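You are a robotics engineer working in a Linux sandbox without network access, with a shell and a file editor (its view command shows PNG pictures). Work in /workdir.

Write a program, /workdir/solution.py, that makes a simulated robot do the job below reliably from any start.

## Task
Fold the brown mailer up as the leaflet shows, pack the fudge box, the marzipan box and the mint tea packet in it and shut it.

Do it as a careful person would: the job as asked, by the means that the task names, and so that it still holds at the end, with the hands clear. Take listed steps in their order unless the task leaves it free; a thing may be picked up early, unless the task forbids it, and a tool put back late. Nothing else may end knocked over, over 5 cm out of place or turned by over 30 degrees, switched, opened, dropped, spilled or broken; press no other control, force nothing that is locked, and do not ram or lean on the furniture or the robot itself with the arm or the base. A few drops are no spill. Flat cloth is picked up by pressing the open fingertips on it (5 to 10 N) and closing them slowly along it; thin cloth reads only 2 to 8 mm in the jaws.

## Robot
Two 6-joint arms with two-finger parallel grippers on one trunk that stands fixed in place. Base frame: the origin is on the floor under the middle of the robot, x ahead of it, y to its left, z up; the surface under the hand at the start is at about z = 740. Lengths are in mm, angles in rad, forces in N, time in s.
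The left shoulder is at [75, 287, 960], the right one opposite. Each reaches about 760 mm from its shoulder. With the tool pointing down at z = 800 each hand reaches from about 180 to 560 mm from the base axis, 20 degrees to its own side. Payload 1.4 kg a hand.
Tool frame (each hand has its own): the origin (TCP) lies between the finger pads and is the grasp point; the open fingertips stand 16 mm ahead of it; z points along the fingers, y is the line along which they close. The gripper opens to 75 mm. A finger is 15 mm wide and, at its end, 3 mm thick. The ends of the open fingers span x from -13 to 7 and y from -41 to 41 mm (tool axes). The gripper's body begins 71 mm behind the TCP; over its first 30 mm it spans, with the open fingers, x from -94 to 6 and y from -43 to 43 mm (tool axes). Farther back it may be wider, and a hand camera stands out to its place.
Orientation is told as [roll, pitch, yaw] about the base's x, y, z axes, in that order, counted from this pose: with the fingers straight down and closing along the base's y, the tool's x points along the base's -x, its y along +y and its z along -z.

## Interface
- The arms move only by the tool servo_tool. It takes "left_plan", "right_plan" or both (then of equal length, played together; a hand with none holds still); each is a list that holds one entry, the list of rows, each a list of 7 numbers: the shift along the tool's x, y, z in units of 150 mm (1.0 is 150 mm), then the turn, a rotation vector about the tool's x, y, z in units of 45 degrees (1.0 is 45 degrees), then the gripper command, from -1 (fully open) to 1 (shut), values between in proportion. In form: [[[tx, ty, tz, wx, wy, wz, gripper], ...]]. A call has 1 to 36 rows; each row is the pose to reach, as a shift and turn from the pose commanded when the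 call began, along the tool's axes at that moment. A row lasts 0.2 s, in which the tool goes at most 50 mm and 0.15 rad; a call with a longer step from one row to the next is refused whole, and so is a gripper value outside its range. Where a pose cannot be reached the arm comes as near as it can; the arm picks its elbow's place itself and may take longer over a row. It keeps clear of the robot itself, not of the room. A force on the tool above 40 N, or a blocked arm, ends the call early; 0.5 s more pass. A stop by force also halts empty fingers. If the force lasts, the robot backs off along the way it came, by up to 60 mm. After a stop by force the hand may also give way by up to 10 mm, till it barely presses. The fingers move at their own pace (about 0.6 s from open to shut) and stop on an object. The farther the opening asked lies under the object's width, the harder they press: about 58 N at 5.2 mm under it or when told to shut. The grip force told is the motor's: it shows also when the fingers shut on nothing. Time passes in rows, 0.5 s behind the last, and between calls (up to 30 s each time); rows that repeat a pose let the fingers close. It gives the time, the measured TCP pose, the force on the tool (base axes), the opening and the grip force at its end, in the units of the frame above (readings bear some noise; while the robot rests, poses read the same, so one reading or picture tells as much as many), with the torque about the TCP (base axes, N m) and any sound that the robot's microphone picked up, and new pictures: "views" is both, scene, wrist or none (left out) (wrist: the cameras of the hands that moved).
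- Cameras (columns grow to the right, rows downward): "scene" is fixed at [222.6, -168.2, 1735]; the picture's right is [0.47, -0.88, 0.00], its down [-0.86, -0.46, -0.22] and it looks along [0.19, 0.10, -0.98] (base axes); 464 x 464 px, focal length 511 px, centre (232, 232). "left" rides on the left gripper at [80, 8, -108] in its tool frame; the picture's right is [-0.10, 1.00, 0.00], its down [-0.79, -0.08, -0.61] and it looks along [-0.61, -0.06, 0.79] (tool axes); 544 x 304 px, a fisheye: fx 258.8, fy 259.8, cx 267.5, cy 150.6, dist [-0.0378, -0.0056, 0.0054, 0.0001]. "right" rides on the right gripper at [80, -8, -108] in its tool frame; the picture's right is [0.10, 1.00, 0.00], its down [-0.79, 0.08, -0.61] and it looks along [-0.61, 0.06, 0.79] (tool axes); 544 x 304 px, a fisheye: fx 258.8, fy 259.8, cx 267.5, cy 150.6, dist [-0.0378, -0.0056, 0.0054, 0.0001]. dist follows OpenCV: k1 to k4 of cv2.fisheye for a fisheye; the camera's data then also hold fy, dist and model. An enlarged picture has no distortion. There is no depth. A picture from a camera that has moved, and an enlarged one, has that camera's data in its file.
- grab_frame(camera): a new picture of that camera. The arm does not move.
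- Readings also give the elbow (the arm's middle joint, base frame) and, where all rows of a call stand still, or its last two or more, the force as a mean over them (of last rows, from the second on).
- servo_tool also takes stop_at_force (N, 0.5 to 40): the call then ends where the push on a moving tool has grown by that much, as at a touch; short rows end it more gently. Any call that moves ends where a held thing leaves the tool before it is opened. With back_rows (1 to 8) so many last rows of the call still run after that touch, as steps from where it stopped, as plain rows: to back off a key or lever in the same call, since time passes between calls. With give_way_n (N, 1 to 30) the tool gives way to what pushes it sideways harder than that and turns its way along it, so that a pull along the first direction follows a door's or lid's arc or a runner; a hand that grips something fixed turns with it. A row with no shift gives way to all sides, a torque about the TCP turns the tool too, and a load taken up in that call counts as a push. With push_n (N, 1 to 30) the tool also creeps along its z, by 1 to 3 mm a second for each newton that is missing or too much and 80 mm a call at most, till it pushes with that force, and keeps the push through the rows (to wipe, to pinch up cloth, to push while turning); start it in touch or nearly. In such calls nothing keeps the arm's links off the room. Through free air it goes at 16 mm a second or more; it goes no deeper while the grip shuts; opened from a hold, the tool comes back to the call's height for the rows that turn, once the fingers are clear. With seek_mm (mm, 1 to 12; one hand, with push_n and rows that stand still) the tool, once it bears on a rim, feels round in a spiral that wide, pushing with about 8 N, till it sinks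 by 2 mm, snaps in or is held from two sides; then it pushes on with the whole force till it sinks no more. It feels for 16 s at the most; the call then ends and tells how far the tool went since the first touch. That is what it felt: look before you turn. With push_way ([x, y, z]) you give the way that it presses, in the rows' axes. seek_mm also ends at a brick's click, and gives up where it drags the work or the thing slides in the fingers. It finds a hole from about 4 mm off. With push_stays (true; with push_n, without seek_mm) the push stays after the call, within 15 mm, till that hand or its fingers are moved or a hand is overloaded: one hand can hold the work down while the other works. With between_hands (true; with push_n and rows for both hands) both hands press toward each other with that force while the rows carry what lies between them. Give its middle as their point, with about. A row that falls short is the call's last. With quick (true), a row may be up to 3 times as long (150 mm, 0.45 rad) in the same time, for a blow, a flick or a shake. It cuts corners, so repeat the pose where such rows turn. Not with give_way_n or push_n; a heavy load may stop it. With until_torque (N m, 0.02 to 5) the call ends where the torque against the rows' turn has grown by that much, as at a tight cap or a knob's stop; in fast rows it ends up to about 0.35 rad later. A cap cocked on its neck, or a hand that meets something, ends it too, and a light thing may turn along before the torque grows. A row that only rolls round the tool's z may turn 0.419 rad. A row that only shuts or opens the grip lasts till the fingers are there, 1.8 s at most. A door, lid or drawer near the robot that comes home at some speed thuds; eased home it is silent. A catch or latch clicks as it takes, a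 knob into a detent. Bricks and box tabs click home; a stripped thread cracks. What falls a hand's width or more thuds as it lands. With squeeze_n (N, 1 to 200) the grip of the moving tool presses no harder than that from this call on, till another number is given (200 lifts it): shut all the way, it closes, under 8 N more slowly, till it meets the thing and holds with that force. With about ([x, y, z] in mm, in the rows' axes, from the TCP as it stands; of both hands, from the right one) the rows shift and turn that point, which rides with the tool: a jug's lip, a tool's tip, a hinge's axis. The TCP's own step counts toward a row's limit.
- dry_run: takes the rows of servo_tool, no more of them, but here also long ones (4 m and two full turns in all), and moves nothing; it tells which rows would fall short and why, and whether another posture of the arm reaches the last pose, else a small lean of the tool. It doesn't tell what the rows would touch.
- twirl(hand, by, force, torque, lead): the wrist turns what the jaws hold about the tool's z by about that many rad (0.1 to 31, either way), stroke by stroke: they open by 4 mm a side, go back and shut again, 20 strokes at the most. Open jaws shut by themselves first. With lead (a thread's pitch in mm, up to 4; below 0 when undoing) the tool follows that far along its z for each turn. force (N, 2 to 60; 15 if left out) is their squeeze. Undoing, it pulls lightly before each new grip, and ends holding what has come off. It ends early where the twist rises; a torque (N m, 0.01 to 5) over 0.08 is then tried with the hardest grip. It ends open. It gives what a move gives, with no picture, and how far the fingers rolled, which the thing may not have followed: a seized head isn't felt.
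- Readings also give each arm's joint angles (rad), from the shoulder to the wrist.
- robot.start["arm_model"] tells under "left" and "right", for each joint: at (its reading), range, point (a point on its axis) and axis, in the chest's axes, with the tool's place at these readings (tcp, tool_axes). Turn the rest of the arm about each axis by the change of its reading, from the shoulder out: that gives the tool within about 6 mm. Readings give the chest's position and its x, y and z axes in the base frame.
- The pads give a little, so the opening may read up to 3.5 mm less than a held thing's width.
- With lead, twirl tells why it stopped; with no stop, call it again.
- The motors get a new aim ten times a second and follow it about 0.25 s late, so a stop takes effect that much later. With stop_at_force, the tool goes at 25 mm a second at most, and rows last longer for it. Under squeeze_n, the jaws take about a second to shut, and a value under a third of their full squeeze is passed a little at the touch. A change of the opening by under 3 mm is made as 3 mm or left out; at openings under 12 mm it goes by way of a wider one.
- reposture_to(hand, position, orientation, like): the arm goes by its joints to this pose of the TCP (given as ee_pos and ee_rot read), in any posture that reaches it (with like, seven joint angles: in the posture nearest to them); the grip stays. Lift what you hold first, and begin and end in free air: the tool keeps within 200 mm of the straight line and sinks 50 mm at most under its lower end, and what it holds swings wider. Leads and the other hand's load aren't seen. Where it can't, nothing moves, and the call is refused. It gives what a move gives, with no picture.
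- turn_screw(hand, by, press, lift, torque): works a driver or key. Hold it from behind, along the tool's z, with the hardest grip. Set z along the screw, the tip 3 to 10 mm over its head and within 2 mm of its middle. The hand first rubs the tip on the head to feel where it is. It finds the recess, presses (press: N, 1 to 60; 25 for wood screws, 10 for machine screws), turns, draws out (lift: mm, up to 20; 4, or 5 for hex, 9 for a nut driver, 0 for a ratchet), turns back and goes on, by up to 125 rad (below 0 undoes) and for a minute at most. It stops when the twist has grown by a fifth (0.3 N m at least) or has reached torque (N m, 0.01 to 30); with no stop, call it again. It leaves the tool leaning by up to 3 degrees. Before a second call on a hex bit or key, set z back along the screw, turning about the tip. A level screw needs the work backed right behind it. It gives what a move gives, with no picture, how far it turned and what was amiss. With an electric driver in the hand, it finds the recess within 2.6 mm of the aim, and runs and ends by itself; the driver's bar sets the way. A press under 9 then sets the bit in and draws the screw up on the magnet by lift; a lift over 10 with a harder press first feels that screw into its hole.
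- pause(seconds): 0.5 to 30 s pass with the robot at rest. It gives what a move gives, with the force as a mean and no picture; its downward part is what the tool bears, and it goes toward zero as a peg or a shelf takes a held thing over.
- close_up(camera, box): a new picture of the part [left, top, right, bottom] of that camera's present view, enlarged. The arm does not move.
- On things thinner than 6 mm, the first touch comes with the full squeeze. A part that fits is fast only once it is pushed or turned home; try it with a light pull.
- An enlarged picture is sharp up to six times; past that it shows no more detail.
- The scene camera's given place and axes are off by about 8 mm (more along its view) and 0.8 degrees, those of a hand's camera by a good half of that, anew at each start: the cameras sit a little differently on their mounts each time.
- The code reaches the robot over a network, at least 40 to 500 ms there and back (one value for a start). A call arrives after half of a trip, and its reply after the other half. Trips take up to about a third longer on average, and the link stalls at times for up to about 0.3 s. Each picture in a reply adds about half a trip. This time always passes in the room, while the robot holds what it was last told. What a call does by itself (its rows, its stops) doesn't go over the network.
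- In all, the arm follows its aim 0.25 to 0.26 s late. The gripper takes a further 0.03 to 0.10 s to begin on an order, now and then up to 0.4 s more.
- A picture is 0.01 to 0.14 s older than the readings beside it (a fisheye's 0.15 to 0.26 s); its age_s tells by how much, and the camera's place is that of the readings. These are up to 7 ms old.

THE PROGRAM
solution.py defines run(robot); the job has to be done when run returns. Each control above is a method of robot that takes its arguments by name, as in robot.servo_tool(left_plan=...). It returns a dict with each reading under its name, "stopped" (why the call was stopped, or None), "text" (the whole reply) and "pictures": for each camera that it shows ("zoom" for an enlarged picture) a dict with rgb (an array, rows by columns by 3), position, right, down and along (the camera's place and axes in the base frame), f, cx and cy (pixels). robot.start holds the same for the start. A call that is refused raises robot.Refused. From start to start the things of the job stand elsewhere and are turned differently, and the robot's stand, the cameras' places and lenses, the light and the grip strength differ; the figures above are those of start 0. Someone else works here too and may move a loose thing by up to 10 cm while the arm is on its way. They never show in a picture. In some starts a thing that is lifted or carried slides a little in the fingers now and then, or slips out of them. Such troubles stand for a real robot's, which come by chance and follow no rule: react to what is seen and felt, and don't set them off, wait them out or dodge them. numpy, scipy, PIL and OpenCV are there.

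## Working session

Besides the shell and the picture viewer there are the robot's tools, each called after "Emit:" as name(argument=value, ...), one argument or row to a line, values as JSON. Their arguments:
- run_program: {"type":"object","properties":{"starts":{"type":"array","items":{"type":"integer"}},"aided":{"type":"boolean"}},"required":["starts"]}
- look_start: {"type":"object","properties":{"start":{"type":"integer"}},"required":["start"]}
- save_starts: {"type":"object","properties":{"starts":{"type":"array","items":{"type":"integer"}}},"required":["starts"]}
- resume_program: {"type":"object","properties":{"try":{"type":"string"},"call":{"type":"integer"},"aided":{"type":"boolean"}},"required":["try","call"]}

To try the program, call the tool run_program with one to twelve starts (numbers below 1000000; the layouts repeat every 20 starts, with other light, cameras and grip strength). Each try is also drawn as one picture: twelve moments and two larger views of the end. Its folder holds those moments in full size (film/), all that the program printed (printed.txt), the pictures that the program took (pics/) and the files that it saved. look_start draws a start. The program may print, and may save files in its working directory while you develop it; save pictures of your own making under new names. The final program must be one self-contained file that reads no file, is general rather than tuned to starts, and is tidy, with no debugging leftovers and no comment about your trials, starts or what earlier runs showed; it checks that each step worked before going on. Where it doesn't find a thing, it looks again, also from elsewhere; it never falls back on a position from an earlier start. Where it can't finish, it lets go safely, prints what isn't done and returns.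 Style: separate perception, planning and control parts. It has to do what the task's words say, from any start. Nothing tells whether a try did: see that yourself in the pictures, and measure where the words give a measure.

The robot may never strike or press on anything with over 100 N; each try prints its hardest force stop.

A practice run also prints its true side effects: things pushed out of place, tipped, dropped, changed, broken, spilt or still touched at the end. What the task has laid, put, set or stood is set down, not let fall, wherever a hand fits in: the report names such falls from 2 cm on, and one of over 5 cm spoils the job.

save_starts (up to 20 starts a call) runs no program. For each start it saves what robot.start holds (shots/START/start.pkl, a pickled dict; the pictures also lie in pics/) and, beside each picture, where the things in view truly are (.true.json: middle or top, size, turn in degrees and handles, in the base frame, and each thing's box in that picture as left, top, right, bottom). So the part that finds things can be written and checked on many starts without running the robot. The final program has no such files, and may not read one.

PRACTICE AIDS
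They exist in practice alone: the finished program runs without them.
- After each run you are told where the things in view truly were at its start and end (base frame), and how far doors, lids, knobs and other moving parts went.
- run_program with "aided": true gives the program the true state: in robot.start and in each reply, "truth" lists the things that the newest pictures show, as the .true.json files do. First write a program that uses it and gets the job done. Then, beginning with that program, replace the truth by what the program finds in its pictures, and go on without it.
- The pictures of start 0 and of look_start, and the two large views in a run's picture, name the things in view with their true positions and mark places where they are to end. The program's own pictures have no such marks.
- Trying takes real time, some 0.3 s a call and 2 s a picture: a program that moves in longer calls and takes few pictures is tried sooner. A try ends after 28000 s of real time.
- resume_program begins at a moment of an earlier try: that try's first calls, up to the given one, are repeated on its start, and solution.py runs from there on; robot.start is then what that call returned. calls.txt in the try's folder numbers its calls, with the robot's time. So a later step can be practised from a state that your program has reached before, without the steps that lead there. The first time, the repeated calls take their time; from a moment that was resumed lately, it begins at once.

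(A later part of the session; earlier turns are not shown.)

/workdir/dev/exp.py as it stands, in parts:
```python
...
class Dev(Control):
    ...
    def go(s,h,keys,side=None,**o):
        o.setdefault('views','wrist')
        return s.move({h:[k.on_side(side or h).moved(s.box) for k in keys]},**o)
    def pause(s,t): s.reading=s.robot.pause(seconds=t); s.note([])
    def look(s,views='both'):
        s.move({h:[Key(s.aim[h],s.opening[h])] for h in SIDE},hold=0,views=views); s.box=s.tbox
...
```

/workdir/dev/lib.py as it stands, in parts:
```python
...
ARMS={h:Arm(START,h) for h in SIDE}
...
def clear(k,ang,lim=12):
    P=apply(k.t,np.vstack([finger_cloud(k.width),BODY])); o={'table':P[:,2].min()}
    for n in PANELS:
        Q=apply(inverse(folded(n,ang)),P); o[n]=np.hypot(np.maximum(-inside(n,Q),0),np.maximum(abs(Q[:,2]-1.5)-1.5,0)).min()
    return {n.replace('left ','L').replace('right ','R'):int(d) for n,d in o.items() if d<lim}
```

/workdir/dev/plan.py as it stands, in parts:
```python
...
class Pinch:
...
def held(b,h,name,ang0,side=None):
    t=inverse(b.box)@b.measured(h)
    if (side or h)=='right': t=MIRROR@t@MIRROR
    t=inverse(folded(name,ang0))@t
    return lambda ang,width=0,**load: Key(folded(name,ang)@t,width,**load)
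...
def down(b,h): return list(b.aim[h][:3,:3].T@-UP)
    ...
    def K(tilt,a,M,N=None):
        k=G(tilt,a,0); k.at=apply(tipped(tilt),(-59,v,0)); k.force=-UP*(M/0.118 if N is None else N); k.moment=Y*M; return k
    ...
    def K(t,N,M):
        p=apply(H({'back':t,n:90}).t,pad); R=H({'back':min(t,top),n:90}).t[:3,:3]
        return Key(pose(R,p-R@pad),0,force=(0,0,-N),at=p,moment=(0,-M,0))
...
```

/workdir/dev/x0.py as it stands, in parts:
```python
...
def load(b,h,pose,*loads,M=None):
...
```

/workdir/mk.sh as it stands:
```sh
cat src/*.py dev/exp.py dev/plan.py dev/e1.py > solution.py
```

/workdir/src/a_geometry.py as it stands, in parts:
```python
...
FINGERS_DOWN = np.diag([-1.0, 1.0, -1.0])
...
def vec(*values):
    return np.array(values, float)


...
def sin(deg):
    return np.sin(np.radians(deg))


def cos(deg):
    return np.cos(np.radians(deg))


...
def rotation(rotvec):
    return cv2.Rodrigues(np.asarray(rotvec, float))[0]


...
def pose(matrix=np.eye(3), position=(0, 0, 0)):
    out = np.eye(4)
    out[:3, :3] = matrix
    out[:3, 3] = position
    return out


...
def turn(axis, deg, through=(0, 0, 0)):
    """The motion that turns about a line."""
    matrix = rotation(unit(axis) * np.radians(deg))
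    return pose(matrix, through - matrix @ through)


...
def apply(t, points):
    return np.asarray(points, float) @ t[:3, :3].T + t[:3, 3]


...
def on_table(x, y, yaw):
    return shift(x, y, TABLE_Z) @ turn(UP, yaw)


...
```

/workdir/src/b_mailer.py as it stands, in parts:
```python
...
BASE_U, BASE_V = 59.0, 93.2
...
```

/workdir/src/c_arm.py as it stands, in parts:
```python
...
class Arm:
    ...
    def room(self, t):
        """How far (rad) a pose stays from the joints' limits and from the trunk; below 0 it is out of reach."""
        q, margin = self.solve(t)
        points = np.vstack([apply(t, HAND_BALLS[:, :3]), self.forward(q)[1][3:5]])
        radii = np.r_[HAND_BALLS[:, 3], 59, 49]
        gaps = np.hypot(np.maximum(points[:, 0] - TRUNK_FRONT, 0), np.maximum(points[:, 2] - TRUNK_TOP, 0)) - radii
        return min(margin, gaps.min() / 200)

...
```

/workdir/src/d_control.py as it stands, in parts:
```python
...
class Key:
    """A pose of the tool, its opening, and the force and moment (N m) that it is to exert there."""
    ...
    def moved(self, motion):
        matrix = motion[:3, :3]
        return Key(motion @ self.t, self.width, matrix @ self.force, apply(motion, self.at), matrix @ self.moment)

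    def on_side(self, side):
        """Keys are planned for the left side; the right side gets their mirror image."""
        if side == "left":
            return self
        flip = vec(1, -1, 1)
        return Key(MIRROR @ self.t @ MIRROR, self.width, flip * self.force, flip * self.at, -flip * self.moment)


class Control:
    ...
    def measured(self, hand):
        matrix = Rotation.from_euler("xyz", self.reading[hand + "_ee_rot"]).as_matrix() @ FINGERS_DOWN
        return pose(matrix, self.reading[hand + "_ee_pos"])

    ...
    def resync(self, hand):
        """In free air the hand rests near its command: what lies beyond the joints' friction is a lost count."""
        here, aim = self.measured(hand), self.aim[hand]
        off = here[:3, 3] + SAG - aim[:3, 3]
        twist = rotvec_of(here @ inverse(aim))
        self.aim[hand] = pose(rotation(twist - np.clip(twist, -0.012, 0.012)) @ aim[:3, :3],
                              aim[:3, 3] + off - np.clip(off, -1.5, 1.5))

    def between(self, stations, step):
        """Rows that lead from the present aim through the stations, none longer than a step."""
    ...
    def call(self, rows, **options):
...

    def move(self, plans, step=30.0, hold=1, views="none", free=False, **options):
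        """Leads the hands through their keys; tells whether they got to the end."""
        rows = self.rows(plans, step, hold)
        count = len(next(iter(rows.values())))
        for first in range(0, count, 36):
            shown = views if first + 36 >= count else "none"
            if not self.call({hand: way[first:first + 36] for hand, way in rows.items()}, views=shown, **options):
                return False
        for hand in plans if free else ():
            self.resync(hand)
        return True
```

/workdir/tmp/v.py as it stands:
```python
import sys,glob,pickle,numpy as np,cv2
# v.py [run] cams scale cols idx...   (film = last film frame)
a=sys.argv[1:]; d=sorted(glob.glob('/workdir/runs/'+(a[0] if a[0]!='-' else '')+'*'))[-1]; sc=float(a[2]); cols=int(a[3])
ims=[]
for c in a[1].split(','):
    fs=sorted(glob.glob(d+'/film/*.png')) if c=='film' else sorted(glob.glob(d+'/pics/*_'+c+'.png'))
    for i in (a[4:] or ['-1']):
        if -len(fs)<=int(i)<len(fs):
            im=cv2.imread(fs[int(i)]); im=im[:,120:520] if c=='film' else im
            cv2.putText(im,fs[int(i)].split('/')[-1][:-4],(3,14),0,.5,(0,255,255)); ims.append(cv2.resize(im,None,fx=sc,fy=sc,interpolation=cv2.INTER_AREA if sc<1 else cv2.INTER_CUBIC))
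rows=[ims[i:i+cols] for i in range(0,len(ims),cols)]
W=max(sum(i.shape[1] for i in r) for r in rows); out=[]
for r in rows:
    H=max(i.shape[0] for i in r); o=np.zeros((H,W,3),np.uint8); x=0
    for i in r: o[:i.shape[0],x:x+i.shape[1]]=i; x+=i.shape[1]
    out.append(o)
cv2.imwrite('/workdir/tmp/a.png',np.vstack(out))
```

Emit:
resume_program(
  try="060_start5",
  call=119,
  aided=true,
)

```text
start 5: the program ran to its end; ended at 347 s after 16 calls; force stops 1, the hardest at 51 N; side effects: gift box left back ear is still touched; gift box right side is still touched; gift box right roll is still touched; gift box right inner is still touched; picture: runs/062_start5/film.png
truly, at the start (base frame, mm): brown mailer middle [386.0, 24.0, 741.0], turned -97.0 degrees; fudge box middle [598.0, 234.0, 749.0], turned -13.0 degrees; brown mailer inside top [390.0, 23.0, 743.0], turned -97.0 degrees; marzipan box middle [415.0, -254.0, 749.0], turned -15.0 degrees; mint tea packet middle [544.0, -218.0, 749.0], turned 103.0 degrees; waste strainer middle [361.0, 481.0, 765.0], turned -90.0 degrees; waste bowl middle [361.0, 571.0, 780.0], turned -90.0 degrees; brown mailer right inner wall middle [362.0, -169.0, 741.0], turned to 0.0 degrees (shut 90.0, open 0.0); brown mailer right front ear middle [283.0, -80.0, 741.0], turned to -0.0 degrees (shut 90.0, open 0.0); brown mailer right wall top middle [366.0, -135.0, 741.0], turned to 0.0 degrees (shut 90.0, open 0.0); brown mailer right outer wall middle [370.0, -100.0, 741.0], turned to -0.0 degrees (shut 90.0, open 0.0); thumb screw middle [451.0, 481.0, 779.0], turned -90.0 degrees; brown mailer right back ear middle [460.0, -103.0, 741.0], turned to 0.0 degrees (shut 90.0, open 0.0);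 waste gasket middle [451.0, 571.0, 765.0], turned -90.0 degrees; brown mailer front wall middle [297.0, 35.0, 741.0], turned to 0.0 degrees (shut 90.0, open 0.0); long slat middle [461.0, -353.0, 770.0], turned -180.0 degrees
truly, at the end (base frame, mm): brown mailer middle [342.0, 50.0, 741.0], turned -105.0 degrees; fudge box middle [598.0, 234.0, 749.0], turned -13.0 degrees; marzipan box middle [415.0, -254.0, 749.0], turned -15.0 degrees; mint tea packet middle [544.0, -218.0, 749.0], turned 103.0 degrees; brown mailer right wall top middle [318.0, -39.0, 808.0], turned to 1.8 degrees (shut 90.0, open 0.0); brown mailer left back ear middle [395.0, 124.0, 771.0], turned to 99.3 degrees (shut 90.0, open 0.0); brown mailer right inner wall middle [326.0, -11.0, 800.0], turned to 107.5 degrees (shut 90.0, open 0.0); brown mailer right outer wall middle [318.0, -40.0, 773.0], turned to 91.1 degrees (shut 90.0, open 0.0); brown mailer left front ear middle [331.0, 142.0, 773.0], turned to 97.7 degrees (shut 90.0, open 0.0); brown mailer right back ear middle [355.0, -35.0, 771.0], turned to 114.8 degrees (shut 90.0, open 0.0); brown mailer left outer wall middle [374.0, 170.0, 742.0], turned to 0.5 degrees (shut 90.0, open 0.0); brown mailer right front ear middle [284.0, -10.0, 773.0], turned to 131.9 degrees (shut 90.0, open 0.0); brown mailer right lid wing middle [372.0, -67.0, 863.0], turned to -2.9 degrees (shut 90.0, open 0.0); brown mailer left wall top middle [383.0, 204.0, 742.0], turned to 0.1 degrees (shut 90.0, open 0.0); brown mailer back wall middle [398.0, 35.0, 773.0], turned to 91.6 degrees (shut 90.0, open 0.0); brown mailer left lid wing middle [425.0, 137.0, 863.0], turned to 0.1 degrees (shut 90.0, open 0.0)
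truly, parts that move: brown mailer right inner wall turns from 90 (shut) to 0 (open) degrees: 0 at the start, -6.2 to 107.5 on the way, 107.5 at the end; brown mailer right front ear turns from 90 (shut) to 0 (open) degrees: -0 at the start, -0 to 133.9 on the way, 131.9 at the end; brown mailer right wall top turns from 90 (shut) to 0 (open) degrees: 0 at the start, -5.9 to 26.7 on the way, 1.8 at the end; brown mailer right outer wall turns from 90 (shut) to 0 (open) degrees: -0 at the start, -0 to 91.1 on the way, 91.1 at the end; brown mailer right back ear turns from 90 (shut) to 0 (open) degrees: 0 at the start, 0 to 114.8 on the way, 114.8 at the end; brown mailer front wall turns from 90 (shut) to 0 (open) degrees: 0 at the start, 0 to 76.6 on the way, 76.5 at the end; brown mailer left back ear turns from 90 (shut) to 0 (open) degrees: 89.3 at the start, 88.7 to 99.4 on the way, 99.3 at the end; brown mailer left outer wall turns from 90 (shut) to 0 (open) degrees: 0.1 at the start, 0.1 to 9.2 on the way, 0.5 at the end
```

```bash
cd /workdir; ./lg "" 200
```

```text
resume 0.5 060_
120 L[17 90 20] r11 F[0 1 18] w2/52 R[3 -435 243] r1 F[-1 0 0] w75/0 M[346 31 741]-9 t0
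121 R[-2 -244 26] r0 F[0 -1 3] w0/40 M[346 31 741]-9 t0
122 L[17 93 19] r11 F[-4 1 23] w2/52 Lout=9 M[346 32 756]-9 t9
123 R[-6 -210 15] r4 F[-1 -9 4] w0/40 M[347 32 756]-9 t9 Rin=-6 Rout=2 Rtop=-6
124 L[17 90 19] r12 F[-1 3 22] w2/52 Lout=1 M[347 31 741]-9 t0 Rin=8 Rout=11 Rtop=9
125 R[-2 -195 40] r2 F[4 -1 -4] w0/40 M[347 31 742]-9 t0 Rout=19
126 R[-1 -174 69] r1 F[3 -1 -4] w0/40 M[347 31 742]-9 t0 Rout=37
127 R[-1 -152 88] r1 F[0 -2 -4] w0/40 M[347 31 742]-9 t0 Rout=53
128 R[-8 -147 90] r4 F[-3 -9 -2] w20/0 M[345 34 742]-11 t0 Rin=12 Rout=58 Rtop=12
129 R[-12 -161 90] r9 F[-4 -17 7] w53/0 Lbe=94 M[345 44 741]-12 t0 Rin=20 Rout=51 Rtop=17
130 R[-24 -153 89] r15 F[-7 -18 -0] w57/0 Lbe=98 M[341 50 741]-16 t0 Rin=42 Rout=38 Rtop=24
131 R[-4 -89 80] r2 F[-3 -5 2] w58/0 M[341 50 741]-16 t0 Rin=72 Rout=68 Rtop=27 Rwing=-1
132 R[-2 -82 68] r0 F[-2 -1 7] w55/0 M[341 50 741]-16 t0 Rfe=104 Rin=84 Rout=72
133 R[0 -71 56] r3 F[-10 -3 25] w45/0 M[341 50 741]-16 t0 Rfe=126 Rin=88 Rout=82 Rtop=22
134 R[5 -65 59] r0 F[-4 -4 10] w41/0 stopped in row 3 (right hand): the force on the tool passed its limit at 51 M[342 50 741]-15 t0 Rbe=98 Rfe=134 Rin=92 Rout=90 Rtop=16 {'stopped in row 3 (ri': 'the
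135 L[26 97 24] r14 F[0 2 6] w2/52 R[6 -65 59] r1 F[-2 0 12] w31/29 M[342 50 741]-15 t0 Rbe=115 Rfe=132 Rin=108 Rtop=2
```

```bash
cd /workdir; python3 tmp/v.py - right 0.62 4 0 2 3 4 5 6 7 8 9 10 11 12 13 14; cp tmp/a.png tmp/b.png; python3 tmp/v.py - film 0.8 4 3 5 6 7 8 9 10 11
```

```text
(no output)
```

View /workdir/tmp/b.png

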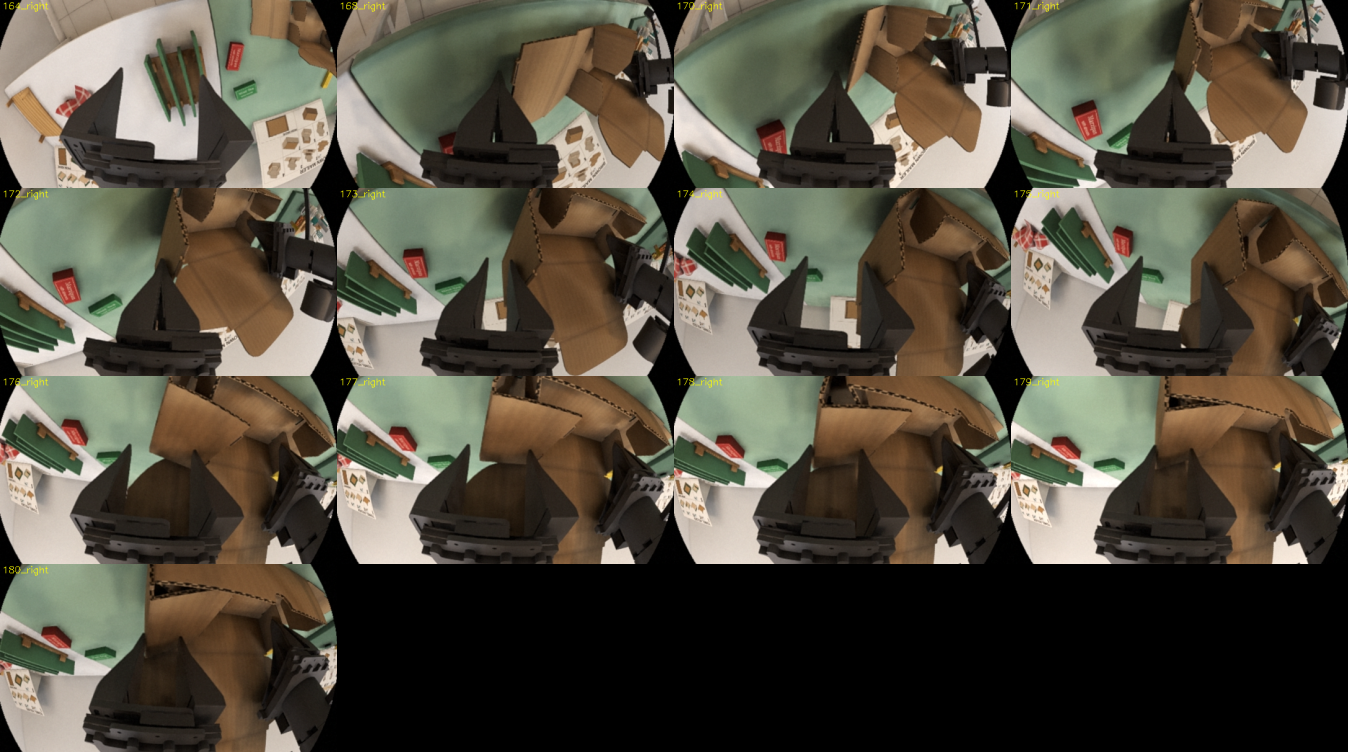

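```bash
cd /workdir; cat >> dev/plan.py <<'E'
def leaning(near,out): return rotation(-X*np.radians(out))@rotation(-Y*np.radians(near))@FINGERS_DOWN
def roll_key(v,z,out,w,near=30,push=0,u=0):
    R=leaning(near,out); return Key(pose(R,vec(u,v,z)-R@vec(0,w/2,16)),w,force=(0,-push,0),at=(u,v,z))
ROLL=[(212,22,50,0,8,0),(196,48,48,0,12,1),(182,60,48,15,20,2),(160,55,48,42,28,3),(132,50,48,55,30,5),(112,47,48,55,30,7),(95,46,48,55,30,10),
      (95,45,35,52,30,10),(95,42,20,50,30,8),(95,36,8,46,30,5),(95,30,0,38,30,2),(95,27,0,26,30,0),(95,27,0,0,30,0)]
E
cat > dev/e1.py <<'E'
def main(b):
    b.look(); h,o='right','left'; n='left back ear'
    H=held(b,o,n,{'back':92.3,n:89}); K=lambda f=0,t=0: Key(turn(X,-t,(0,BASE_V,0))@H({'back':85,n:89}).t,0,force=(0,-f,-18),at=(59,85,0),moment=(0,-.5,0))
    b.go(o,[K()])
    b.go(h,[roll_key(260,120,50,0,8),roll_key(245,22,50,0,8)],free=True,views='none')
    b.go(o,[K(0,9)])
    R=[roll_key(*r) for r in ROLL]
    b.go(h,R[:1],step=12)
    b.go(o,[K(5)])
    b.go(h,R[1:3],step=12)
    for k in R[3:]: b.go(h,[k],step=12)
    b.pause(2)
    b.look()
E
cat > tmp/t.py <<'E'
exec(open('/workdir/dev/lib.py').read())
ang={'back':87,'front':77,'left front ear':97,'left back ear':88,'left outer':90,'left top':90,'left inner':90}
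for r in ROLL:
    k=roll_key(*r); print(r,apply(k.t,(0,-k.width/2,16)).round(),round(ARMS['right'].room(k.on_side('right').moved(on_table(346,31,-9)).t),2),clear(k,ang))
E
python3 tmp/t.py; sh mk.sh
```

```text
(212, 22, 50, 0, 8, 0) [  0. 212.  22.] 0.11 {}
(196, 48, 48, 0, 12, 1) [  0. 196.  48.] 0.08 {}
(182, 60, 48, 15, 20, 2) [  0. 172.  71.] 0.02 {}
(160, 55, 48, 42, 28, 3) [  0. 132.  86.] -0.01 {}
(132, 50, 48, 55, 30, 5) [ 0. 95. 91.] -0.0 {}
(112, 47, 48, 55, 30, 7) [ 0. 75. 88.] 0.01 {}
(95, 46, 48, 55, 30, 10) [ 0. 58. 87.] 0.03 {'Lfront ear': 11, 'Lback ear': 4, 'Louter': 0, 'Linner': 4}
(95, 45, 35, 52, 30, 10) [ 0. 52. 75.] 0.04 {'Lfront ear': 11, 'Lback ear': 3, 'Louter': 0, 'Ltop': 11, 'Linner': 5}
(95, 42, 20, 50, 30, 8) [ 0. 48. 59.] 0.05 {'Lfront ear': 11, 'Lback ear': 3, 'Louter': 0, 'Ltop': 8, 'Linner': 6}
(95, 36, 8, 46, 30, 5) [ 0. 49. 42.] 0.06 {'Lfront ear': 11, 'Lback ear': 2, 'Louter': 0, 'Ltop': 5, 'Linner': 6}
(95, 30, 0, 38, 30, 2) [ 0. 57. 30.] 0.07 {'Lfront ear': 9, 'Lback ear': 1, 'Louter': 0, 'Ltop': 1, 'Linner': 7}
(95, 27, 0, 26, 30, 0) [ 0. 69. 27.] 0.07 {'Lfront ear': 9, 'Lback ear': 1, 'Louter': 0, 'Ltop': 1, 'Linner': 7}
(95, 27, 0, 0, 30, 0) [ 0. 95. 27.] 0.06 {'Lfront ear': 0, 'Lback ear': 0, 'Louter': 0, 'Ltop': 0, 'Linner': 0}
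```

Emit:
resume_program(
  try="060_start5",
  call=119,
  aided=true,
)

```text
start 5: the program ran to its end; ended at 348 s after 19 calls; force stops 0; side effects: gift box left back ear is still touched; gift box right side is still touched; gift box right inner is still touched; picture: runs/063_start5/film.png
truly, at the start (base frame, mm): brown mailer middle [386.0, 24.0, 741.0], turned -97.0 degrees; fudge box middle [598.0, 234.0, 749.0], turned -13.0 degrees; brown mailer inside top [390.0, 23.0, 743.0], turned -97.0 degrees; marzipan box middle [415.0, -254.0, 749.0], turned -15.0 degrees; mint tea packet middle [544.0, -218.0, 749.0], turned 103.0 degrees; waste strainer middle [361.0, 481.0, 765.0], turned -90.0 degrees; waste bowl middle [361.0, 571.0, 780.0], turned -90.0 degrees; brown mailer right inner wall middle [362.0, -169.0, 741.0], turned to 0.0 degrees (shut 90.0, open 0.0); brown mailer right front ear middle [283.0, -80.0, 741.0], turned to -0.0 degrees (shut 90.0, open 0.0); brown mailer right wall top middle [366.0, -135.0, 741.0], turned to 0.0 degrees (shut 90.0, open 0.0); brown mailer right outer wall middle [370.0, -100.0, 741.0], turned to -0.0 degrees (shut 90.0, open 0.0); thumb screw middle [451.0, 481.0, 779.0], turned -90.0 degrees; brown mailer right back ear middle [460.0, -103.0, 741.0], turned to 0.0 degrees (shut 90.0, open 0.0); waste gasket middle [451.0, 571.0, 765.0], turned -90.0 degrees; brown mailer front wall middle [297.0, 35.0, 741.0], turned to 0.0 degrees (shut 90.0, open 0.0); long slat middle [461.0, -353.0, 770.0], turned -180.0 degrees
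truly, at the end (base frame, mm): brown mailer middle [346.0, 35.0, 742.0], turned -103.0 degrees; fudge box middle [598.0, 234.0, 749.0], turned -13.0 degrees; marzipan box middle [415.0, -254.0, 749.0], turned -15.0 degrees; mint tea packet middle [544.0, -218.0, 749.0], turned 103.0 degrees; brown mailer right inner wall middle [327.0, -49.0, 778.0], turned to 123.5 degrees (shut 90.0, open 0.0); brown mailer right outer wall middle [326.0, -56.0, 773.0], turned to 90.5 degrees (shut 90.0, open 0.0); brown mailer right wall top middle [327.0, -53.0, 807.0], turned to 54.3 degrees (shut 90.0, open 0.0); brown mailer left back ear middle [399.0, 113.0, 773.0], turned to 94.0 degrees (shut 90.0, open 0.0); brown mailer right back ear middle [360.0, -60.0, 773.0], turned to 89.9 degrees (shut 90.0, open 0.0); brown mailer right front ear middle [289.0, -44.0, 776.0], turned to 90.0 degrees (shut 90.0, open 0.0); brown mailer left front ear middle [328.0, 128.0, 776.0], turned to 97.8 degrees (shut 90.0, open 0.0); brown mailer left outer wall middle [374.0, 157.0, 742.0], turned to 0.6 degrees (shut 90.0, open 0.0); brown mailer left wall top middle [381.0, 191.0, 742.0], turned to 0.1 degrees (shut 90.0, open 0.0); brown mailer right lid wing middle [388.0, -83.0, 862.0], turned to 0.3 degrees (shut 90.0, open 0.0); brown mailer left lid wing middle [435.0, 123.0, 862.0], turned to 0.1 degrees (shut 90.0, open 0.0); brown mailer back wall middle [405.0, 22.0, 773.0], turned to 87.2 degrees (shut 90.0, open 0.0)
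truly, parts that move: brown mailer right inner wall turns from 90 (shut) to 0 (open) degrees: 0 at the start, 0 to 124.5 on the way, 123.5 at the end; brown mailer right front ear turns from 90 (shut) to 0 (open) degrees: -0 at the start, -0 to 101.5 on the way, 90 at the end; brown mailer right wall top turns from 90 (shut) to 0 (open) degrees: 0 at the start, 0 to 65.8 on the way, 54.3 at the end; brown mailer right outer wall turns from 90 (shut) to 0 (open) degrees: -0 at the start, -0 to 92.1 on the way, 90.5 at the end; brown mailer right back ear turns from 90 (shut) to 0 (open) degrees: 0 at the start, 0 to 146 on the way, 89.9 at the end; brown mailer front wall turns from 90 (shut) to 0 (open) degrees: 0 at the start, 0 to 76.6 on the way, 76.5 at the end; brown mailer left back ear turns from 90 (shut) to 0 (open) degrees: 89.3 at the start, 89.3 to 98.9 on the way, 94 at the end; brown mailer left outer wall turns from 90 (shut) to 0 (open) degrees: 0.1 at the start, 0.1 to 8.2 on the way, 0.6 at the end
```

```bash
cd /workdir; ./lg "" 260; python3 tmp/v.py - right 0.62 4 -12 -11 -10 -9 -8 -7 -6 -5 -4 -3 -2 -1
```

```text
resume 0.5 060_
120 L[17 90 20] r11 F[0 1 18] w2/52 R[3 -435 243] r1 F[-1 0 0] w75/0 M[346 31 741]-9 t0
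121 L[27 90 25] r10 F[-2 -1 18] w2/52 Lbe=91 M[348 31 742]-10 t0 back=87
122 R[-3 -244 22] r0 F[0 0 3] w0/40 M[348 31 742]-10 t0
123 L[25 96 24] r10 F[0 -1 19] w2/52 Lout=8 M[349 32 755]-10 t8
124 R[-2 -209 24] r1 F[2 -1 -1] w0/41 M[349 32 755]-10 t8
125 L[26 86 25] r9 F[-3 6 21] w2/52 Lout=1 M[349 31 742]-10 t0 Rin=5 Rout=11 Rtop=5
126 R[-6 -175 65] r2 F[4 -2 -4] w15/0 Lbe=92 M[346 33 742]-12 t0 Rin=7 Rout=38 Rtop=8
127 R[-5 -142 73] r2 F[2 -1 -3] w42/0 M[346 33 742]-13 t0 Rin=5 Rout=67 Rtop=6
128 R[-4 -105 79] r1 F[-1 -4 2] w55/0 M[345 34 742]-13 t0 Rbe=90 Rout=90
129 R[-4 -82 79] r2 F[-1 -4 4] w55/0 Lbe=95 M[343 36 742]-15 t0 Rbe=93 Rin=12 Rtop=26
130 R[-5 -67 77] r4 F[-7 -17 6] w55/3 Lbe=97 M[342 40 741]-16 t0 Rbe=137 Rtop=33
131 R[-3 -57 73] r4 F[-5 -13 4] w53/2 Lbe=99 M[345 47 741]-16 t0 Rbe=146 Rtop=46
132 R[-1 -56 60] r4 F[-6 -13 7] w50/3 M[345 47 741]-16 t0 Rbe=128 Rfe=102 Rin=21 Rtop=66
133 R[2 -57 49] r2 F[-6 -11 13] w48/7 M[345 47 741]-16 t0 Rbe=122 Rfe=98 Rin=57 Rtop=54
134 R[3 -66 35] r0 F[-1 0 1] w37/1 stopped in row 3 (right hand): the held thing left the tool; the commanded M[345 47 741]-16 t0 Rbe=90 Rfe=91 Rin=98 Rout=89 Rtop=43 {'stopped in row 3 (ri': 'the held thing left the tool; the commanded pose is now the measure
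135 R[4 -72 33] r3 F[-3 1 11] w28/15 M[345 47 741]-16 t0 Rin=109 Rtop=41
136 R[10 -86 32] r4 F[-1 0 0] w10/48 Lbe=95 M[346 38 742]-13 t0 Rin=124 Rtop=51
137 M[346 35 742]-13 t0 Rtop=54
138 L[31 90 28] r11 F[-3 -1 5] w2/52 R[10 -89 32] r4 F[1 1 -1] w9/44 M[346 35 742]-13 t0
```

View /workdir/tmp/a.png

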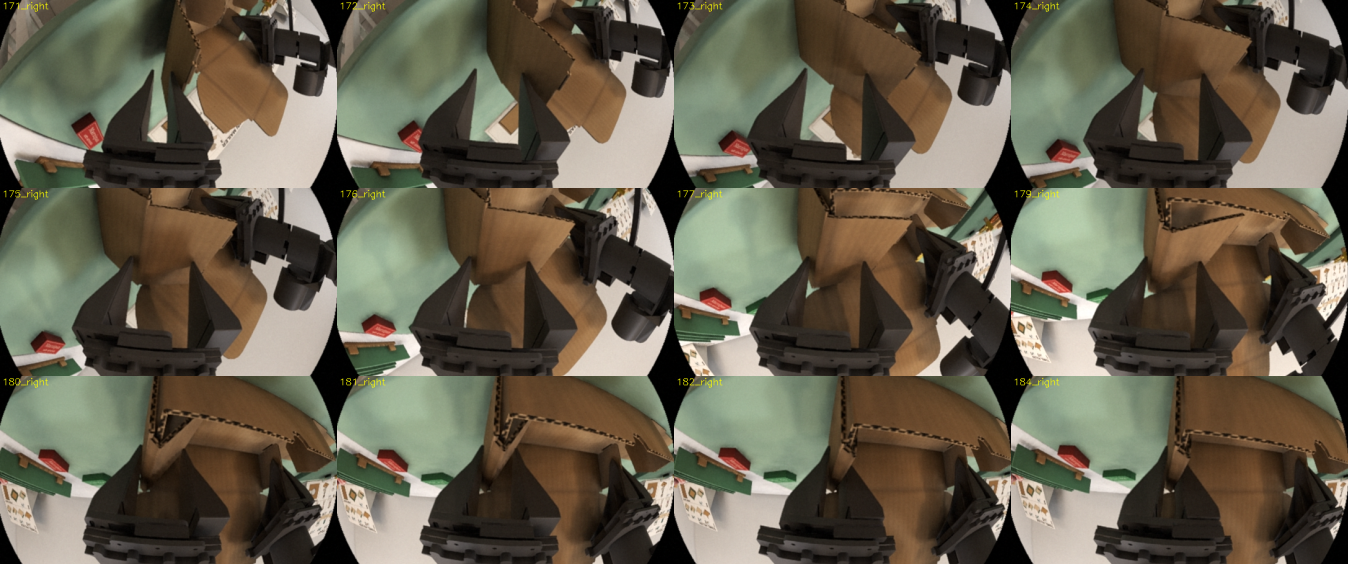

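```bash
cd /workdir; ls runs/063_start5/film; python3 - <<'E'
import cv2,glob,numpy as np
fs=sorted(glob.glob('/workdir/runs/063_start5/pics/*_right.png'))
ims=[cv2.resize(cv2.imread(f)[0:220,100:480],None,fx=1.7,fy=1.7,interpolation=cv2.INTER_CUBIC) for f in fs if f[-13:-10] in('174','175','177','179')]
cv2.imwrite('/workdir/tmp/a.png',np.vstack([np.hstack(ims[:2]),np.hstack(ims[2:4])]))
E
python3 - <<'E'
import pickle,numpy as np
s,rec=pickle.load(open('/workdir/runs/063_start5/rec.pkl','rb'))
for r in rec[8:]:
    print(r['clock'],[(t['name'][13:],t['centre'],t.get('now')) for t in r.get('truth',[]) if 'right back ear' in t['name'] or 'back wall' in t['name']])
print(rec[-3]['text'])
E
```

```text
00_319s.png
01_319s.png
02_320s.png
03_320s.png
04_321s.png
05_321s.png
06_339s.png
07_339s.png
08_348s.png
09_348s.png
10_348s.png
11_348s.png
333.5 [('right back ear', [359.0, -62.0, 773.0], 90.0)]
335.2 [('right back ear', [354.0, -58.0, 774.0], 92.9)]
336.4 [('right back ear', [364.0, -40.0, 773.0], 137.1), ('back wall', [401.0, 23.0, 773.0], 86.9)]
337.6 [('right back ear', [370.0, -31.0, 772.0], 146.0), ('back wall', [403.0, 30.0, 773.0], 87.1)]
339.0 [('right back ear', [363.0, -35.0, 773.0], 127.9), ('back wall', [403.0, 30.0, 773.0], 87.1)]
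340.2 [('right back ear', [360.0, -37.0, 773.0], 121.8), ('back wall', [403.0, 30.0, 773.0], 87.1)]
342.0 [('right back ear', [353.0, -49.0, 773.0], 89.5), ('back wall', [403.0, 30.0, 773.0], 87.2)]
343.2 [('right back ear', [353.0, -49.0, 773.0], 89.5), ('back wall', [403.0, 30.0, 773.0], 87.2)]
345.0 [('right back ear', [359.0, -57.0, 773.0], 90.0), ('back wall', [405.0, 24.0, 773.0], 87.1)]
347.6 [('right back ear', [360.0, -60.0, 773.0], 90.0)]
348.3 [('right back ear', [360.0, -60.0, 773.0], 89.9), ('back wall', [405.0, 22.0, 773.0], 87.2)]
clock: 345.0
left_ee_pos: [382.9, 117.3, 781.1]
left_ee_rot: [0.007, -0.577, -0.145]
left_wrist_force: [-2.7, 0.0, 5.2]
left_wrist_torque: [0.05, -0.06, 0.06]
left_width: 2.0
left_finger_force: 51.8
left_joint angles: [0.579, 0.403, 0.0, 2.288, -0.082, 1.81, 0.372]
left_elbow: [162.9, 231.9, 1203.0]
right_ee_pos: [333.8, -54.9, 785.7]
right_ee_rot: [0.051, -0.565, -0.213]
right_wrist_force: [-0.7, 0.0, 0.0]
right_wrist_torque: [-0.35, -0.09, -0.36]
right_width: 10.1
right_finger_force: 48.1
right_joint angles: [0.841, 0.433, 0.0, 2.176, 0.182, 2.026, 0.956]
right_elbow: [147.1, -202.0, 1200.0]
right joints allow a turn about the tool's z of: [1.047, -3.142]
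chest position: [-0.1, 0.1, 960.2]
chest axes: [[1.0, 0.0, 0.0001], [0.0, 1.0, 0.0], [-0.0001, 0.0, 1.0]]
stops so far: 1, the hardest at 42 N
```

View /workdir/tmp/a.png

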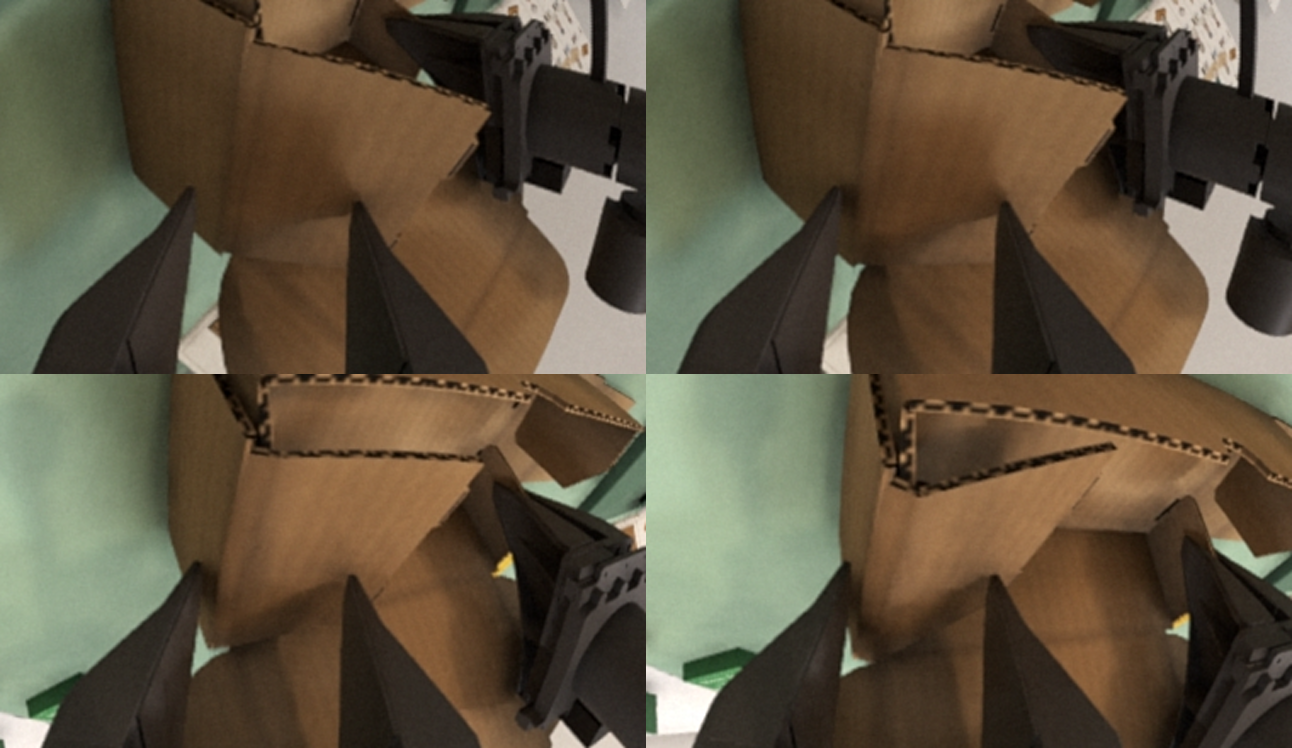

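```bash
cd /workdir; cat > dev/e1.py <<'E'
def main(b):
    b.look(); h,o='right','left'
    t=b.measured(h); b.aim[h]=t
    for N in (12,22,30):
        b.move({h:[Key(b.aim[h],0)]},hold=8,push_n=N,push_way=down(b,h),views='wrist')
    b.move({h:[Key(b.aim[h],0)]},hold=8,squeeze_n=15,views='wrist')
    b.move({h:[Key(b.aim[h],0)]},hold=8,push_n=30,push_way=down(b,h),views='wrist')
    b.look()
E
sh mk.sh
```

```text
(no output)
```

Emit:
resume_program(
  try="063_start5",
  call=138,
  aided=true,
)

```text
start 5: the program ran to its end; ended at 362 s after 7 calls; force stops 0; side effects: gift box left back ear is still touched; gift box right side is still touched; gift box right inner is still touched; gift box lid is still touched; gift box right roll is still touched; picture: runs/064_start5/film.png
truly, at the start (base frame, mm): brown mailer middle [386.0, 24.0, 741.0], turned -97.0 degrees; fudge box middle [598.0, 234.0, 749.0], turned -13.0 degrees; brown mailer inside top [390.0, 23.0, 743.0], turned -97.0 degrees; marzipan box middle [415.0, -254.0, 749.0], turned -15.0 degrees; mint tea packet middle [544.0, -218.0, 749.0], turned 103.0 degrees; waste strainer middle [361.0, 481.0, 765.0], turned -90.0 degrees; waste bowl middle [361.0, 571.0, 780.0], turned -90.0 degrees; brown mailer right inner wall middle [362.0, -169.0, 741.0], turned to 0.0 degrees (shut 90.0, open 0.0); brown mailer right front ear middle [283.0, -80.0, 741.0], turned to -0.0 degrees (shut 90.0, open 0.0); brown mailer right wall top middle [366.0, -135.0, 741.0], turned to 0.0 degrees (shut 90.0, open 0.0); brown mailer right outer wall middle [370.0, -100.0, 741.0], turned to -0.0 degrees (shut 90.0, open 0.0); thumb screw middle [451.0, 481.0, 779.0], turned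 -90.0 degrees; brown mailer right back ear middle [460.0, -103.0, 741.0], turned to 0.0 degrees (shut 90.0, open 0.0); waste gasket middle [451.0, 571.0, 765.0], turned -90.0 degrees; brown mailer front wall middle [297.0, 35.0, 741.0], turned to 0.0 degrees (shut 90.0, open 0.0); long slat middle [461.0, -353.0, 770.0], turned -180.0 degrees
truly, at the end (base frame, mm): brown mailer middle [346.0, 34.0, 741.0], turned -102.0 degrees; fudge box middle [598.0, 234.0, 749.0], turned -13.0 degrees; marzipan box middle [415.0, -254.0, 749.0], turned -15.0 degrees; mint tea packet middle [544.0, -218.0, 749.0], turned 103.0 degrees; brown mailer right outer wall middle [326.0, -57.0, 773.0], turned to 90.2 degrees (shut 90.0, open 0.0); brown mailer right inner wall middle [328.0, -51.0, 776.0], turned to 114.5 degrees (shut 90.0, open 0.0); brown mailer left back ear middle [399.0, 113.0, 773.0], turned to 93.4 degrees (shut 90.0, open 0.0); brown mailer right back ear middle [361.0, -61.0, 773.0], turned to 89.7 degrees (shut 90.0, open 0.0); brown mailer right wall top middle [327.0, -53.0, 806.0], turned to 65.4 degrees (shut 90.0, open 0.0); brown mailer right front ear middle [291.0, -46.0, 775.0], turned to 89.7 degrees (shut 90.0, open 0.0); brown mailer left front ear middle [328.0, 127.0, 775.0], turned to 97.8 degrees (shut 90.0, open 0.0); brown mailer left outer wall middle [373.0, 157.0, 742.0], turned to 0.6 degrees (shut 90.0, open 0.0); brown mailer left wall top middle [380.0, 191.0, 742.0], turned to 0.1 degrees (shut 90.0, open 0.0); brown mailer left lid wing middle [434.0, 123.0, 862.0], turned to 0.1 degrees (shut 90.0, open 0.0); brown mailer back wall middle [405.0, 22.0, 773.0], turned to 87.1 degrees (shut 90.0, open 0.0); brown mailer right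 lid wing middle [389.0, -83.0, 862.0], turned to 0.3 degrees (shut 90.0, open 0.0)
truly, parts that move: brown mailer right inner wall turns from 90 (shut) to 0 (open) degrees: 0 at the start, 0 to 124.5 on the way, 114.5 at the end; brown mailer right front ear turns from 90 (shut) to 0 (open) degrees: -0 at the start, -0 to 101.5 on the way, 89.7 at the end; brown mailer right wall top turns from 90 (shut) to 0 (open) degrees: 0 at the start, 0 to 65.8 on the way, 65.4 at the end; brown mailer right outer wall turns from 90 (shut) to 0 (open) degrees: -0 at the start, -0 to 92.1 on the way, 90.2 at the end; brown mailer right back ear turns from 90 (shut) to 0 (open) degrees: 0 at the start, 0 to 146 on the way, 89.7 at the end; brown mailer front wall turns from 90 (shut) to 0 (open) degrees: 0 at the start, 0 to 76.6 on the way, 76.5 at the end; brown mailer left back ear turns from 90 (shut) to 0 (open) degrees: 89.3 at the start, 89.3 to 98.9 on the way, 93.4 at the end; brown mailer left outer wall turns from 90 (shut) to 0 (open) degrees: 0.1 at the start, 0.1 to 8.2 on the way, 0.6 at the end
```

```bash
cd /workdir; ./lg "" 300
```

```text
resume 0.8 063_
139 L[31 89 28] r11 F[-1 -1 5] w2/52 R[11 -89 32] r4 F[1 1 -0] w9/43 M[346 35 742]-13 t0
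140 R[19 -95 29] r1 F[-5 -2 27] w9/40 M[346 34 742]-12 t0 Rin=122 Rtop=58
141 R[19 -94 30] r1 F[-4 1 19] w9/40 M[346 34 741]-12 t0
142 R[18 -96 25] r2 F[-8 -1 31] w9/40 M[346 34 741]-12 t0
143 R[21 -94 23] r2 F[-3 0 17] w9/13 M[346 34 741]-12 t0
144 R[22 -96 -0] r2 F[-5 -5 33] w9/14 M[346 34 741]-12 t0 Rin=116 Rtop=64
145 L[26 88 28] r11 F[-1 0 4] w2/52 R[22 -96 -0] r3 F[-5 -5 32] w9/14 M[346 34 741]-12 t0
```

```bash
cd /workdir; python3 - <<'E'
import pickle
s,rec=pickle.load(open('/workdir/runs/063_start5/rec.pkl','rb'))
print([r['stopped'] for r in rec if r['stopped']])
s=open('src/d_control.py').read()
old=s[s.index("    def move(self"):]
new='''    def move(self, plans, step=30.0, hold=1, views="none", free=False, **options):
        """Leads the hands through their keys; tells whether they got to the end."""
        rows = self.rows(plans, step, hold)
        while any(rows.values()):
            last = all(len(way) <= 36 for way in rows.values())
            done = 36
            if not self.call({hand: way[:36] for hand, way in rows.items()}, views=views if last else "none", **options):
                slip = re.search(r"row (\\d+).*left the tool", self.reading["stopped"] or "")
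                if not slip:
                    return False
                done = int(slip[1]) - 1
                rows = self.between({hand: way[done:] for hand, way in rows.items()}, step)
            else:
                rows = {hand: way[done:] for hand, way in rows.items()}
        for hand in plans if free else ():
            self.resync(hand)
        return True
'''
open('src/d_control.py','w').write(s.replace(old,new))
s=open('src/a_geometry.py').read()
open('src/a_geometry.py','w').write(s.replace("import cv2\n","import re\n\nimport cv2\n",1))
E
cat >> dev/plan.py <<'E'
def straddle_key(z,out,w,near=30,u=0,v=96,extra=1.5):
    R=leaning(near,out); A=vec(u,v,z); B=A-R[:,1]*w; r=(B-vec(0,88,66))[1:]; d=np.hypot(*r); fold=np.degrees(np.arctan2(-r[0],r[1]))%360
    FB=(280+1.2*fold)/max(d,20)*vec(0,-cos(fold),-sin(fold)); Mout=np.cross(B-vec(0,93,0),FB)[0]
    FA=vec(0,-max(0,(480-Mout)/z+extra),0)
    return Key(pose(R,A-R@vec(0,w/2,16)),w,force=FA+FB,at=A,moment=np.cross(B-A,FB)/1000)
def roll_path():
    return [roll_key(*r) for r in ((212,22,50,0,8,0,30),(196,48,48,0,12,1,30),(182,62,48,15,20,2,25),(160,62,48,46,28,3,15),(135,56,48,60,30,4,5),(114,52,48,60,30,5,3))]+\
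      [straddle_key(*r) for r in ((48,48,58),(50,35,46),(52,18,35),(48,6,29),(36,0,23),(22,0,15))]+[roll_key(95,20,0,0)]
E
cat > dev/e1.py <<'E'
def main(b):
    b.look(); h,o='right','left'; n='left back ear'
    H=held(b,o,n,{'back':92.3,n:89}); K=lambda f=0,t=0,m=0: Key(turn(X,-t,(0,BASE_V,0))@H({'back':86,n:89}).t,0,force=(0,-f,-20),at=(59,85,0),moment=(m,-.6,0))
    b.go(o,[K()])
    b.go(h,[roll_key(260,120,50,0,8,0,30),roll_key(245,22,50,0,8,0,30)],free=True,views='none')
    b.go(o,[K(0,9)])
    R=roll_path()
    b.go(h,R[:1],step=12)
    b.go(o,[K(4,0,.9)])
    b.go(h,R[1:4],step=12)
    for k in R[4:]: b.go(h,[k],step=12)
    b.pause(2)
    b.look()
E
cat > tmp/t.py <<'E'
exec(open('/workdir/dev/lib.py').read())
ang={'back':87,'front':77,'left front ear':97,'left back ear':88,'left outer':90,'left top':90,'left inner':90}
for k in roll_path():
    print(apply(k.t,(0,-k.width/2,16)).round(),k.force,k.moment,round(ARMS['right'].room(k.on_side('right').moved(on_table(346,31,-9)).t),2),{a:d for a,d in clear(k,ang,25).items() if a in('lid','Lwing','flap','back','front')})
E
python3 tmp/t.py; sh mk.sh
```

```text
['stopped in row 3 (right hand): the held thing left the tool; the commanded pose is now the measured one']
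[ 30. 212.  22.] [0. 0. 0.] [0. 0. 0.] 0.26 {}
[ 30. 196.  48.] [ 0. -1.  0.] [0. 0. 0.] 0.23 {}
[ 25. 172.  73.] [ 0. -2.  0.] [0. 0. 0.] 0.14 {}
[ 15. 129.  96.] [ 0. -3.  0.] [0. 0. 0.] 0.06 {}
[  5.  95. 101.] [ 0. -4.  0.] [0. 0. 0.] 0.02 {}
[ 3. 74. 97.] [ 0. -5.  0.] [0. 0. 0.] 0.03 {}
[ 0. 57. 91.] [ 0.   -5.42 -6.65] [0.49 0.   0.  ] 0.03 {'Lwing': 22}
[ 0. 58. 76.] [  0.    -3.83 -10.95] [0.51 0.   0.  ] 0.03 {'Lwing': 22}
[ 0. 63. 63.] [  0.    -2.14 -15.44] [0.49 0.   0.  ] 0.06 {'lid': 22, 'flap': 22, 'Lwing': 21}
[ 0. 67. 51.] [  0.    -4.78 -13.64] [0.36 0.   0.  ] 0.07 {'lid': 21, 'flap': 23, 'Lwing': 21}
[ 0. 73. 36.] [  0.   -11.4   -6.19] [0.14 0.   0.  ] 0.06 {'lid': 20, 'Lwing': 20}
[ 0. 81. 22.] [  0.   -22.38  -1.71] [0.03 0.   0.  ] 0.06 {'lid': 19, 'Lwing': 19}
[ 0. 95. 20.] [0. 0. 0.] [0. 0. 0.] 0.06 {'lid': 19, 'Lwing': 19}
```

Emit:
resume_program(
  try="060_start5",
  call=119,
  aided=true,
)

```text
start 5: the program ran to its end; ended at 351 s after 19 calls; force stops 0; side effects: gift box left back ear is still touched; gift box right side is still touched; gift box right inner is still touched; gift box lid is still touched; picture: runs/065_start5/film.png
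truly, at the start (base frame, mm): brown mailer middle [386.0, 24.0, 741.0], turned -97.0 degrees; fudge box middle [598.0, 234.0, 749.0], turned -13.0 degrees; brown mailer inside top [390.0, 23.0, 743.0], turned -97.0 degrees; marzipan box middle [415.0, -254.0, 749.0], turned -15.0 degrees; mint tea packet middle [544.0, -218.0, 749.0], turned 103.0 degrees; waste strainer middle [361.0, 481.0, 765.0], turned -90.0 degrees; waste bowl middle [361.0, 571.0, 780.0], turned -90.0 degrees; brown mailer right inner wall middle [362.0, -169.0, 741.0], turned to 0.0 degrees (shut 90.0, open 0.0); brown mailer right front ear middle [283.0, -80.0, 741.0], turned to -0.0 degrees (shut 90.0, open 0.0); brown mailer right wall top middle [366.0, -135.0, 741.0], turned to 0.0 degrees (shut 90.0, open 0.0); brown mailer right outer wall middle [370.0, -100.0, 741.0], turned to -0.0 degrees (shut 90.0, open 0.0); thumb screw middle [451.0, 481.0, 779.0], turned -90.0 degrees; brown mailer right back ear middle [460.0, -103.0, 741.0], turned to 0.0 degrees (shut 90.0, open 0.0); waste gasket middle [451.0, 571.0, 765.0], turned -90.0 degrees; brown mailer front wall middle [297.0, 35.0, 741.0], turned to 0.0 degrees (shut 90.0, open 0.0); long slat middle [461.0, -353.0, 770.0], turned -180.0 degrees
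truly, at the end (base frame, mm): brown mailer middle [359.0, 53.0, 745.0], turned -102.0 degrees; fudge box middle [598.0, 234.0, 749.0], turned -13.0 degrees; brown mailer inside top [363.0, 52.0, 746.0], turned -102.0 degrees; marzipan box middle [415.0, -254.0, 749.0], turned -15.0 degrees; mint tea packet middle [544.0, -218.0, 749.0], turned 103.0 degrees; brown mailer right wall top middle [340.0, -37.0, 807.0], turned to 55.4 degrees (shut 90.0, open 0.0); brown mailer right inner wall middle [341.0, -33.0, 777.0], turned to 122.5 degrees (shut 90.0, open 0.0); brown mailer left back ear middle [410.0, 129.0, 778.0], turned to 97.0 degrees (shut 90.0, open 0.0); brown mailer right outer wall middle [339.0, -39.0, 773.0], turned to 90.4 degrees (shut 90.0, open 0.0); brown mailer right front ear middle [303.0, -28.0, 775.0], turned to 90.0 degrees (shut 90.0, open 0.0); brown mailer left front ear middle [340.0, 144.0, 781.0], turned to 97.8 degrees (shut 90.0, open 0.0); brown mailer left outer wall middle [386.0, 175.0, 749.0], turned to 0.6 degrees (shut 90.0, open 0.0); brown mailer left wall top middle [393.0, 209.0, 751.0], turned to 0.1 degrees (shut 90.0, open 0.0); brown mailer back wall middle [417.0, 39.0, 776.0], turned to 90.6 degrees (shut 90.0, open 0.0); brown mailer right lid wing middle [396.0, -67.0, 862.0], turned to 0.3 degrees (shut 90.0, open 0.0); brown mailer left lid wing middle [441.0, 138.0, 869.0], turned to -0.4 degrees (shut 90.0, open 0.0)
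truly, parts that move: brown mailer right inner wall turns from 90 (shut) to 0 (open) degrees: 0 at the start, 0 to 123.8 on the way, 122.5 at the end; brown mailer right front ear turns from 90 (shut) to 0 (open) degrees: -0 at the start, -0 to 98.1 on the way, 90 at the end; brown mailer right wall top turns from 90 (shut) to 0 (open) degrees: 0 at the start, 0 to 70.1 on the way, 55.4 at the end; brown mailer right outer wall turns from 90 (shut) to 0 (open) degrees: -0 at the start, -0 to 90.5 on the way, 90.4 at the end; brown mailer right back ear turns from 90 (shut) to 0 (open) degrees: 0 at the start, 0 to 93.3 on the way, 90 at the end; brown mailer front wall turns from 90 (shut) to 0 (open) degrees: 0 at the start, 0 to 76.6 on the way, 76.6 at the end; brown mailer left back ear turns from 90 (shut) to 0 (open) degrees: 89.3 at the start, 87.9 to 97.4 on the way, 97 at the end; brown mailer left outer wall turns from 90 (shut) to 0 (open) degrees: 0.1 at the start, 0.1 to 7.9 on the way, 0.6 at the end
```

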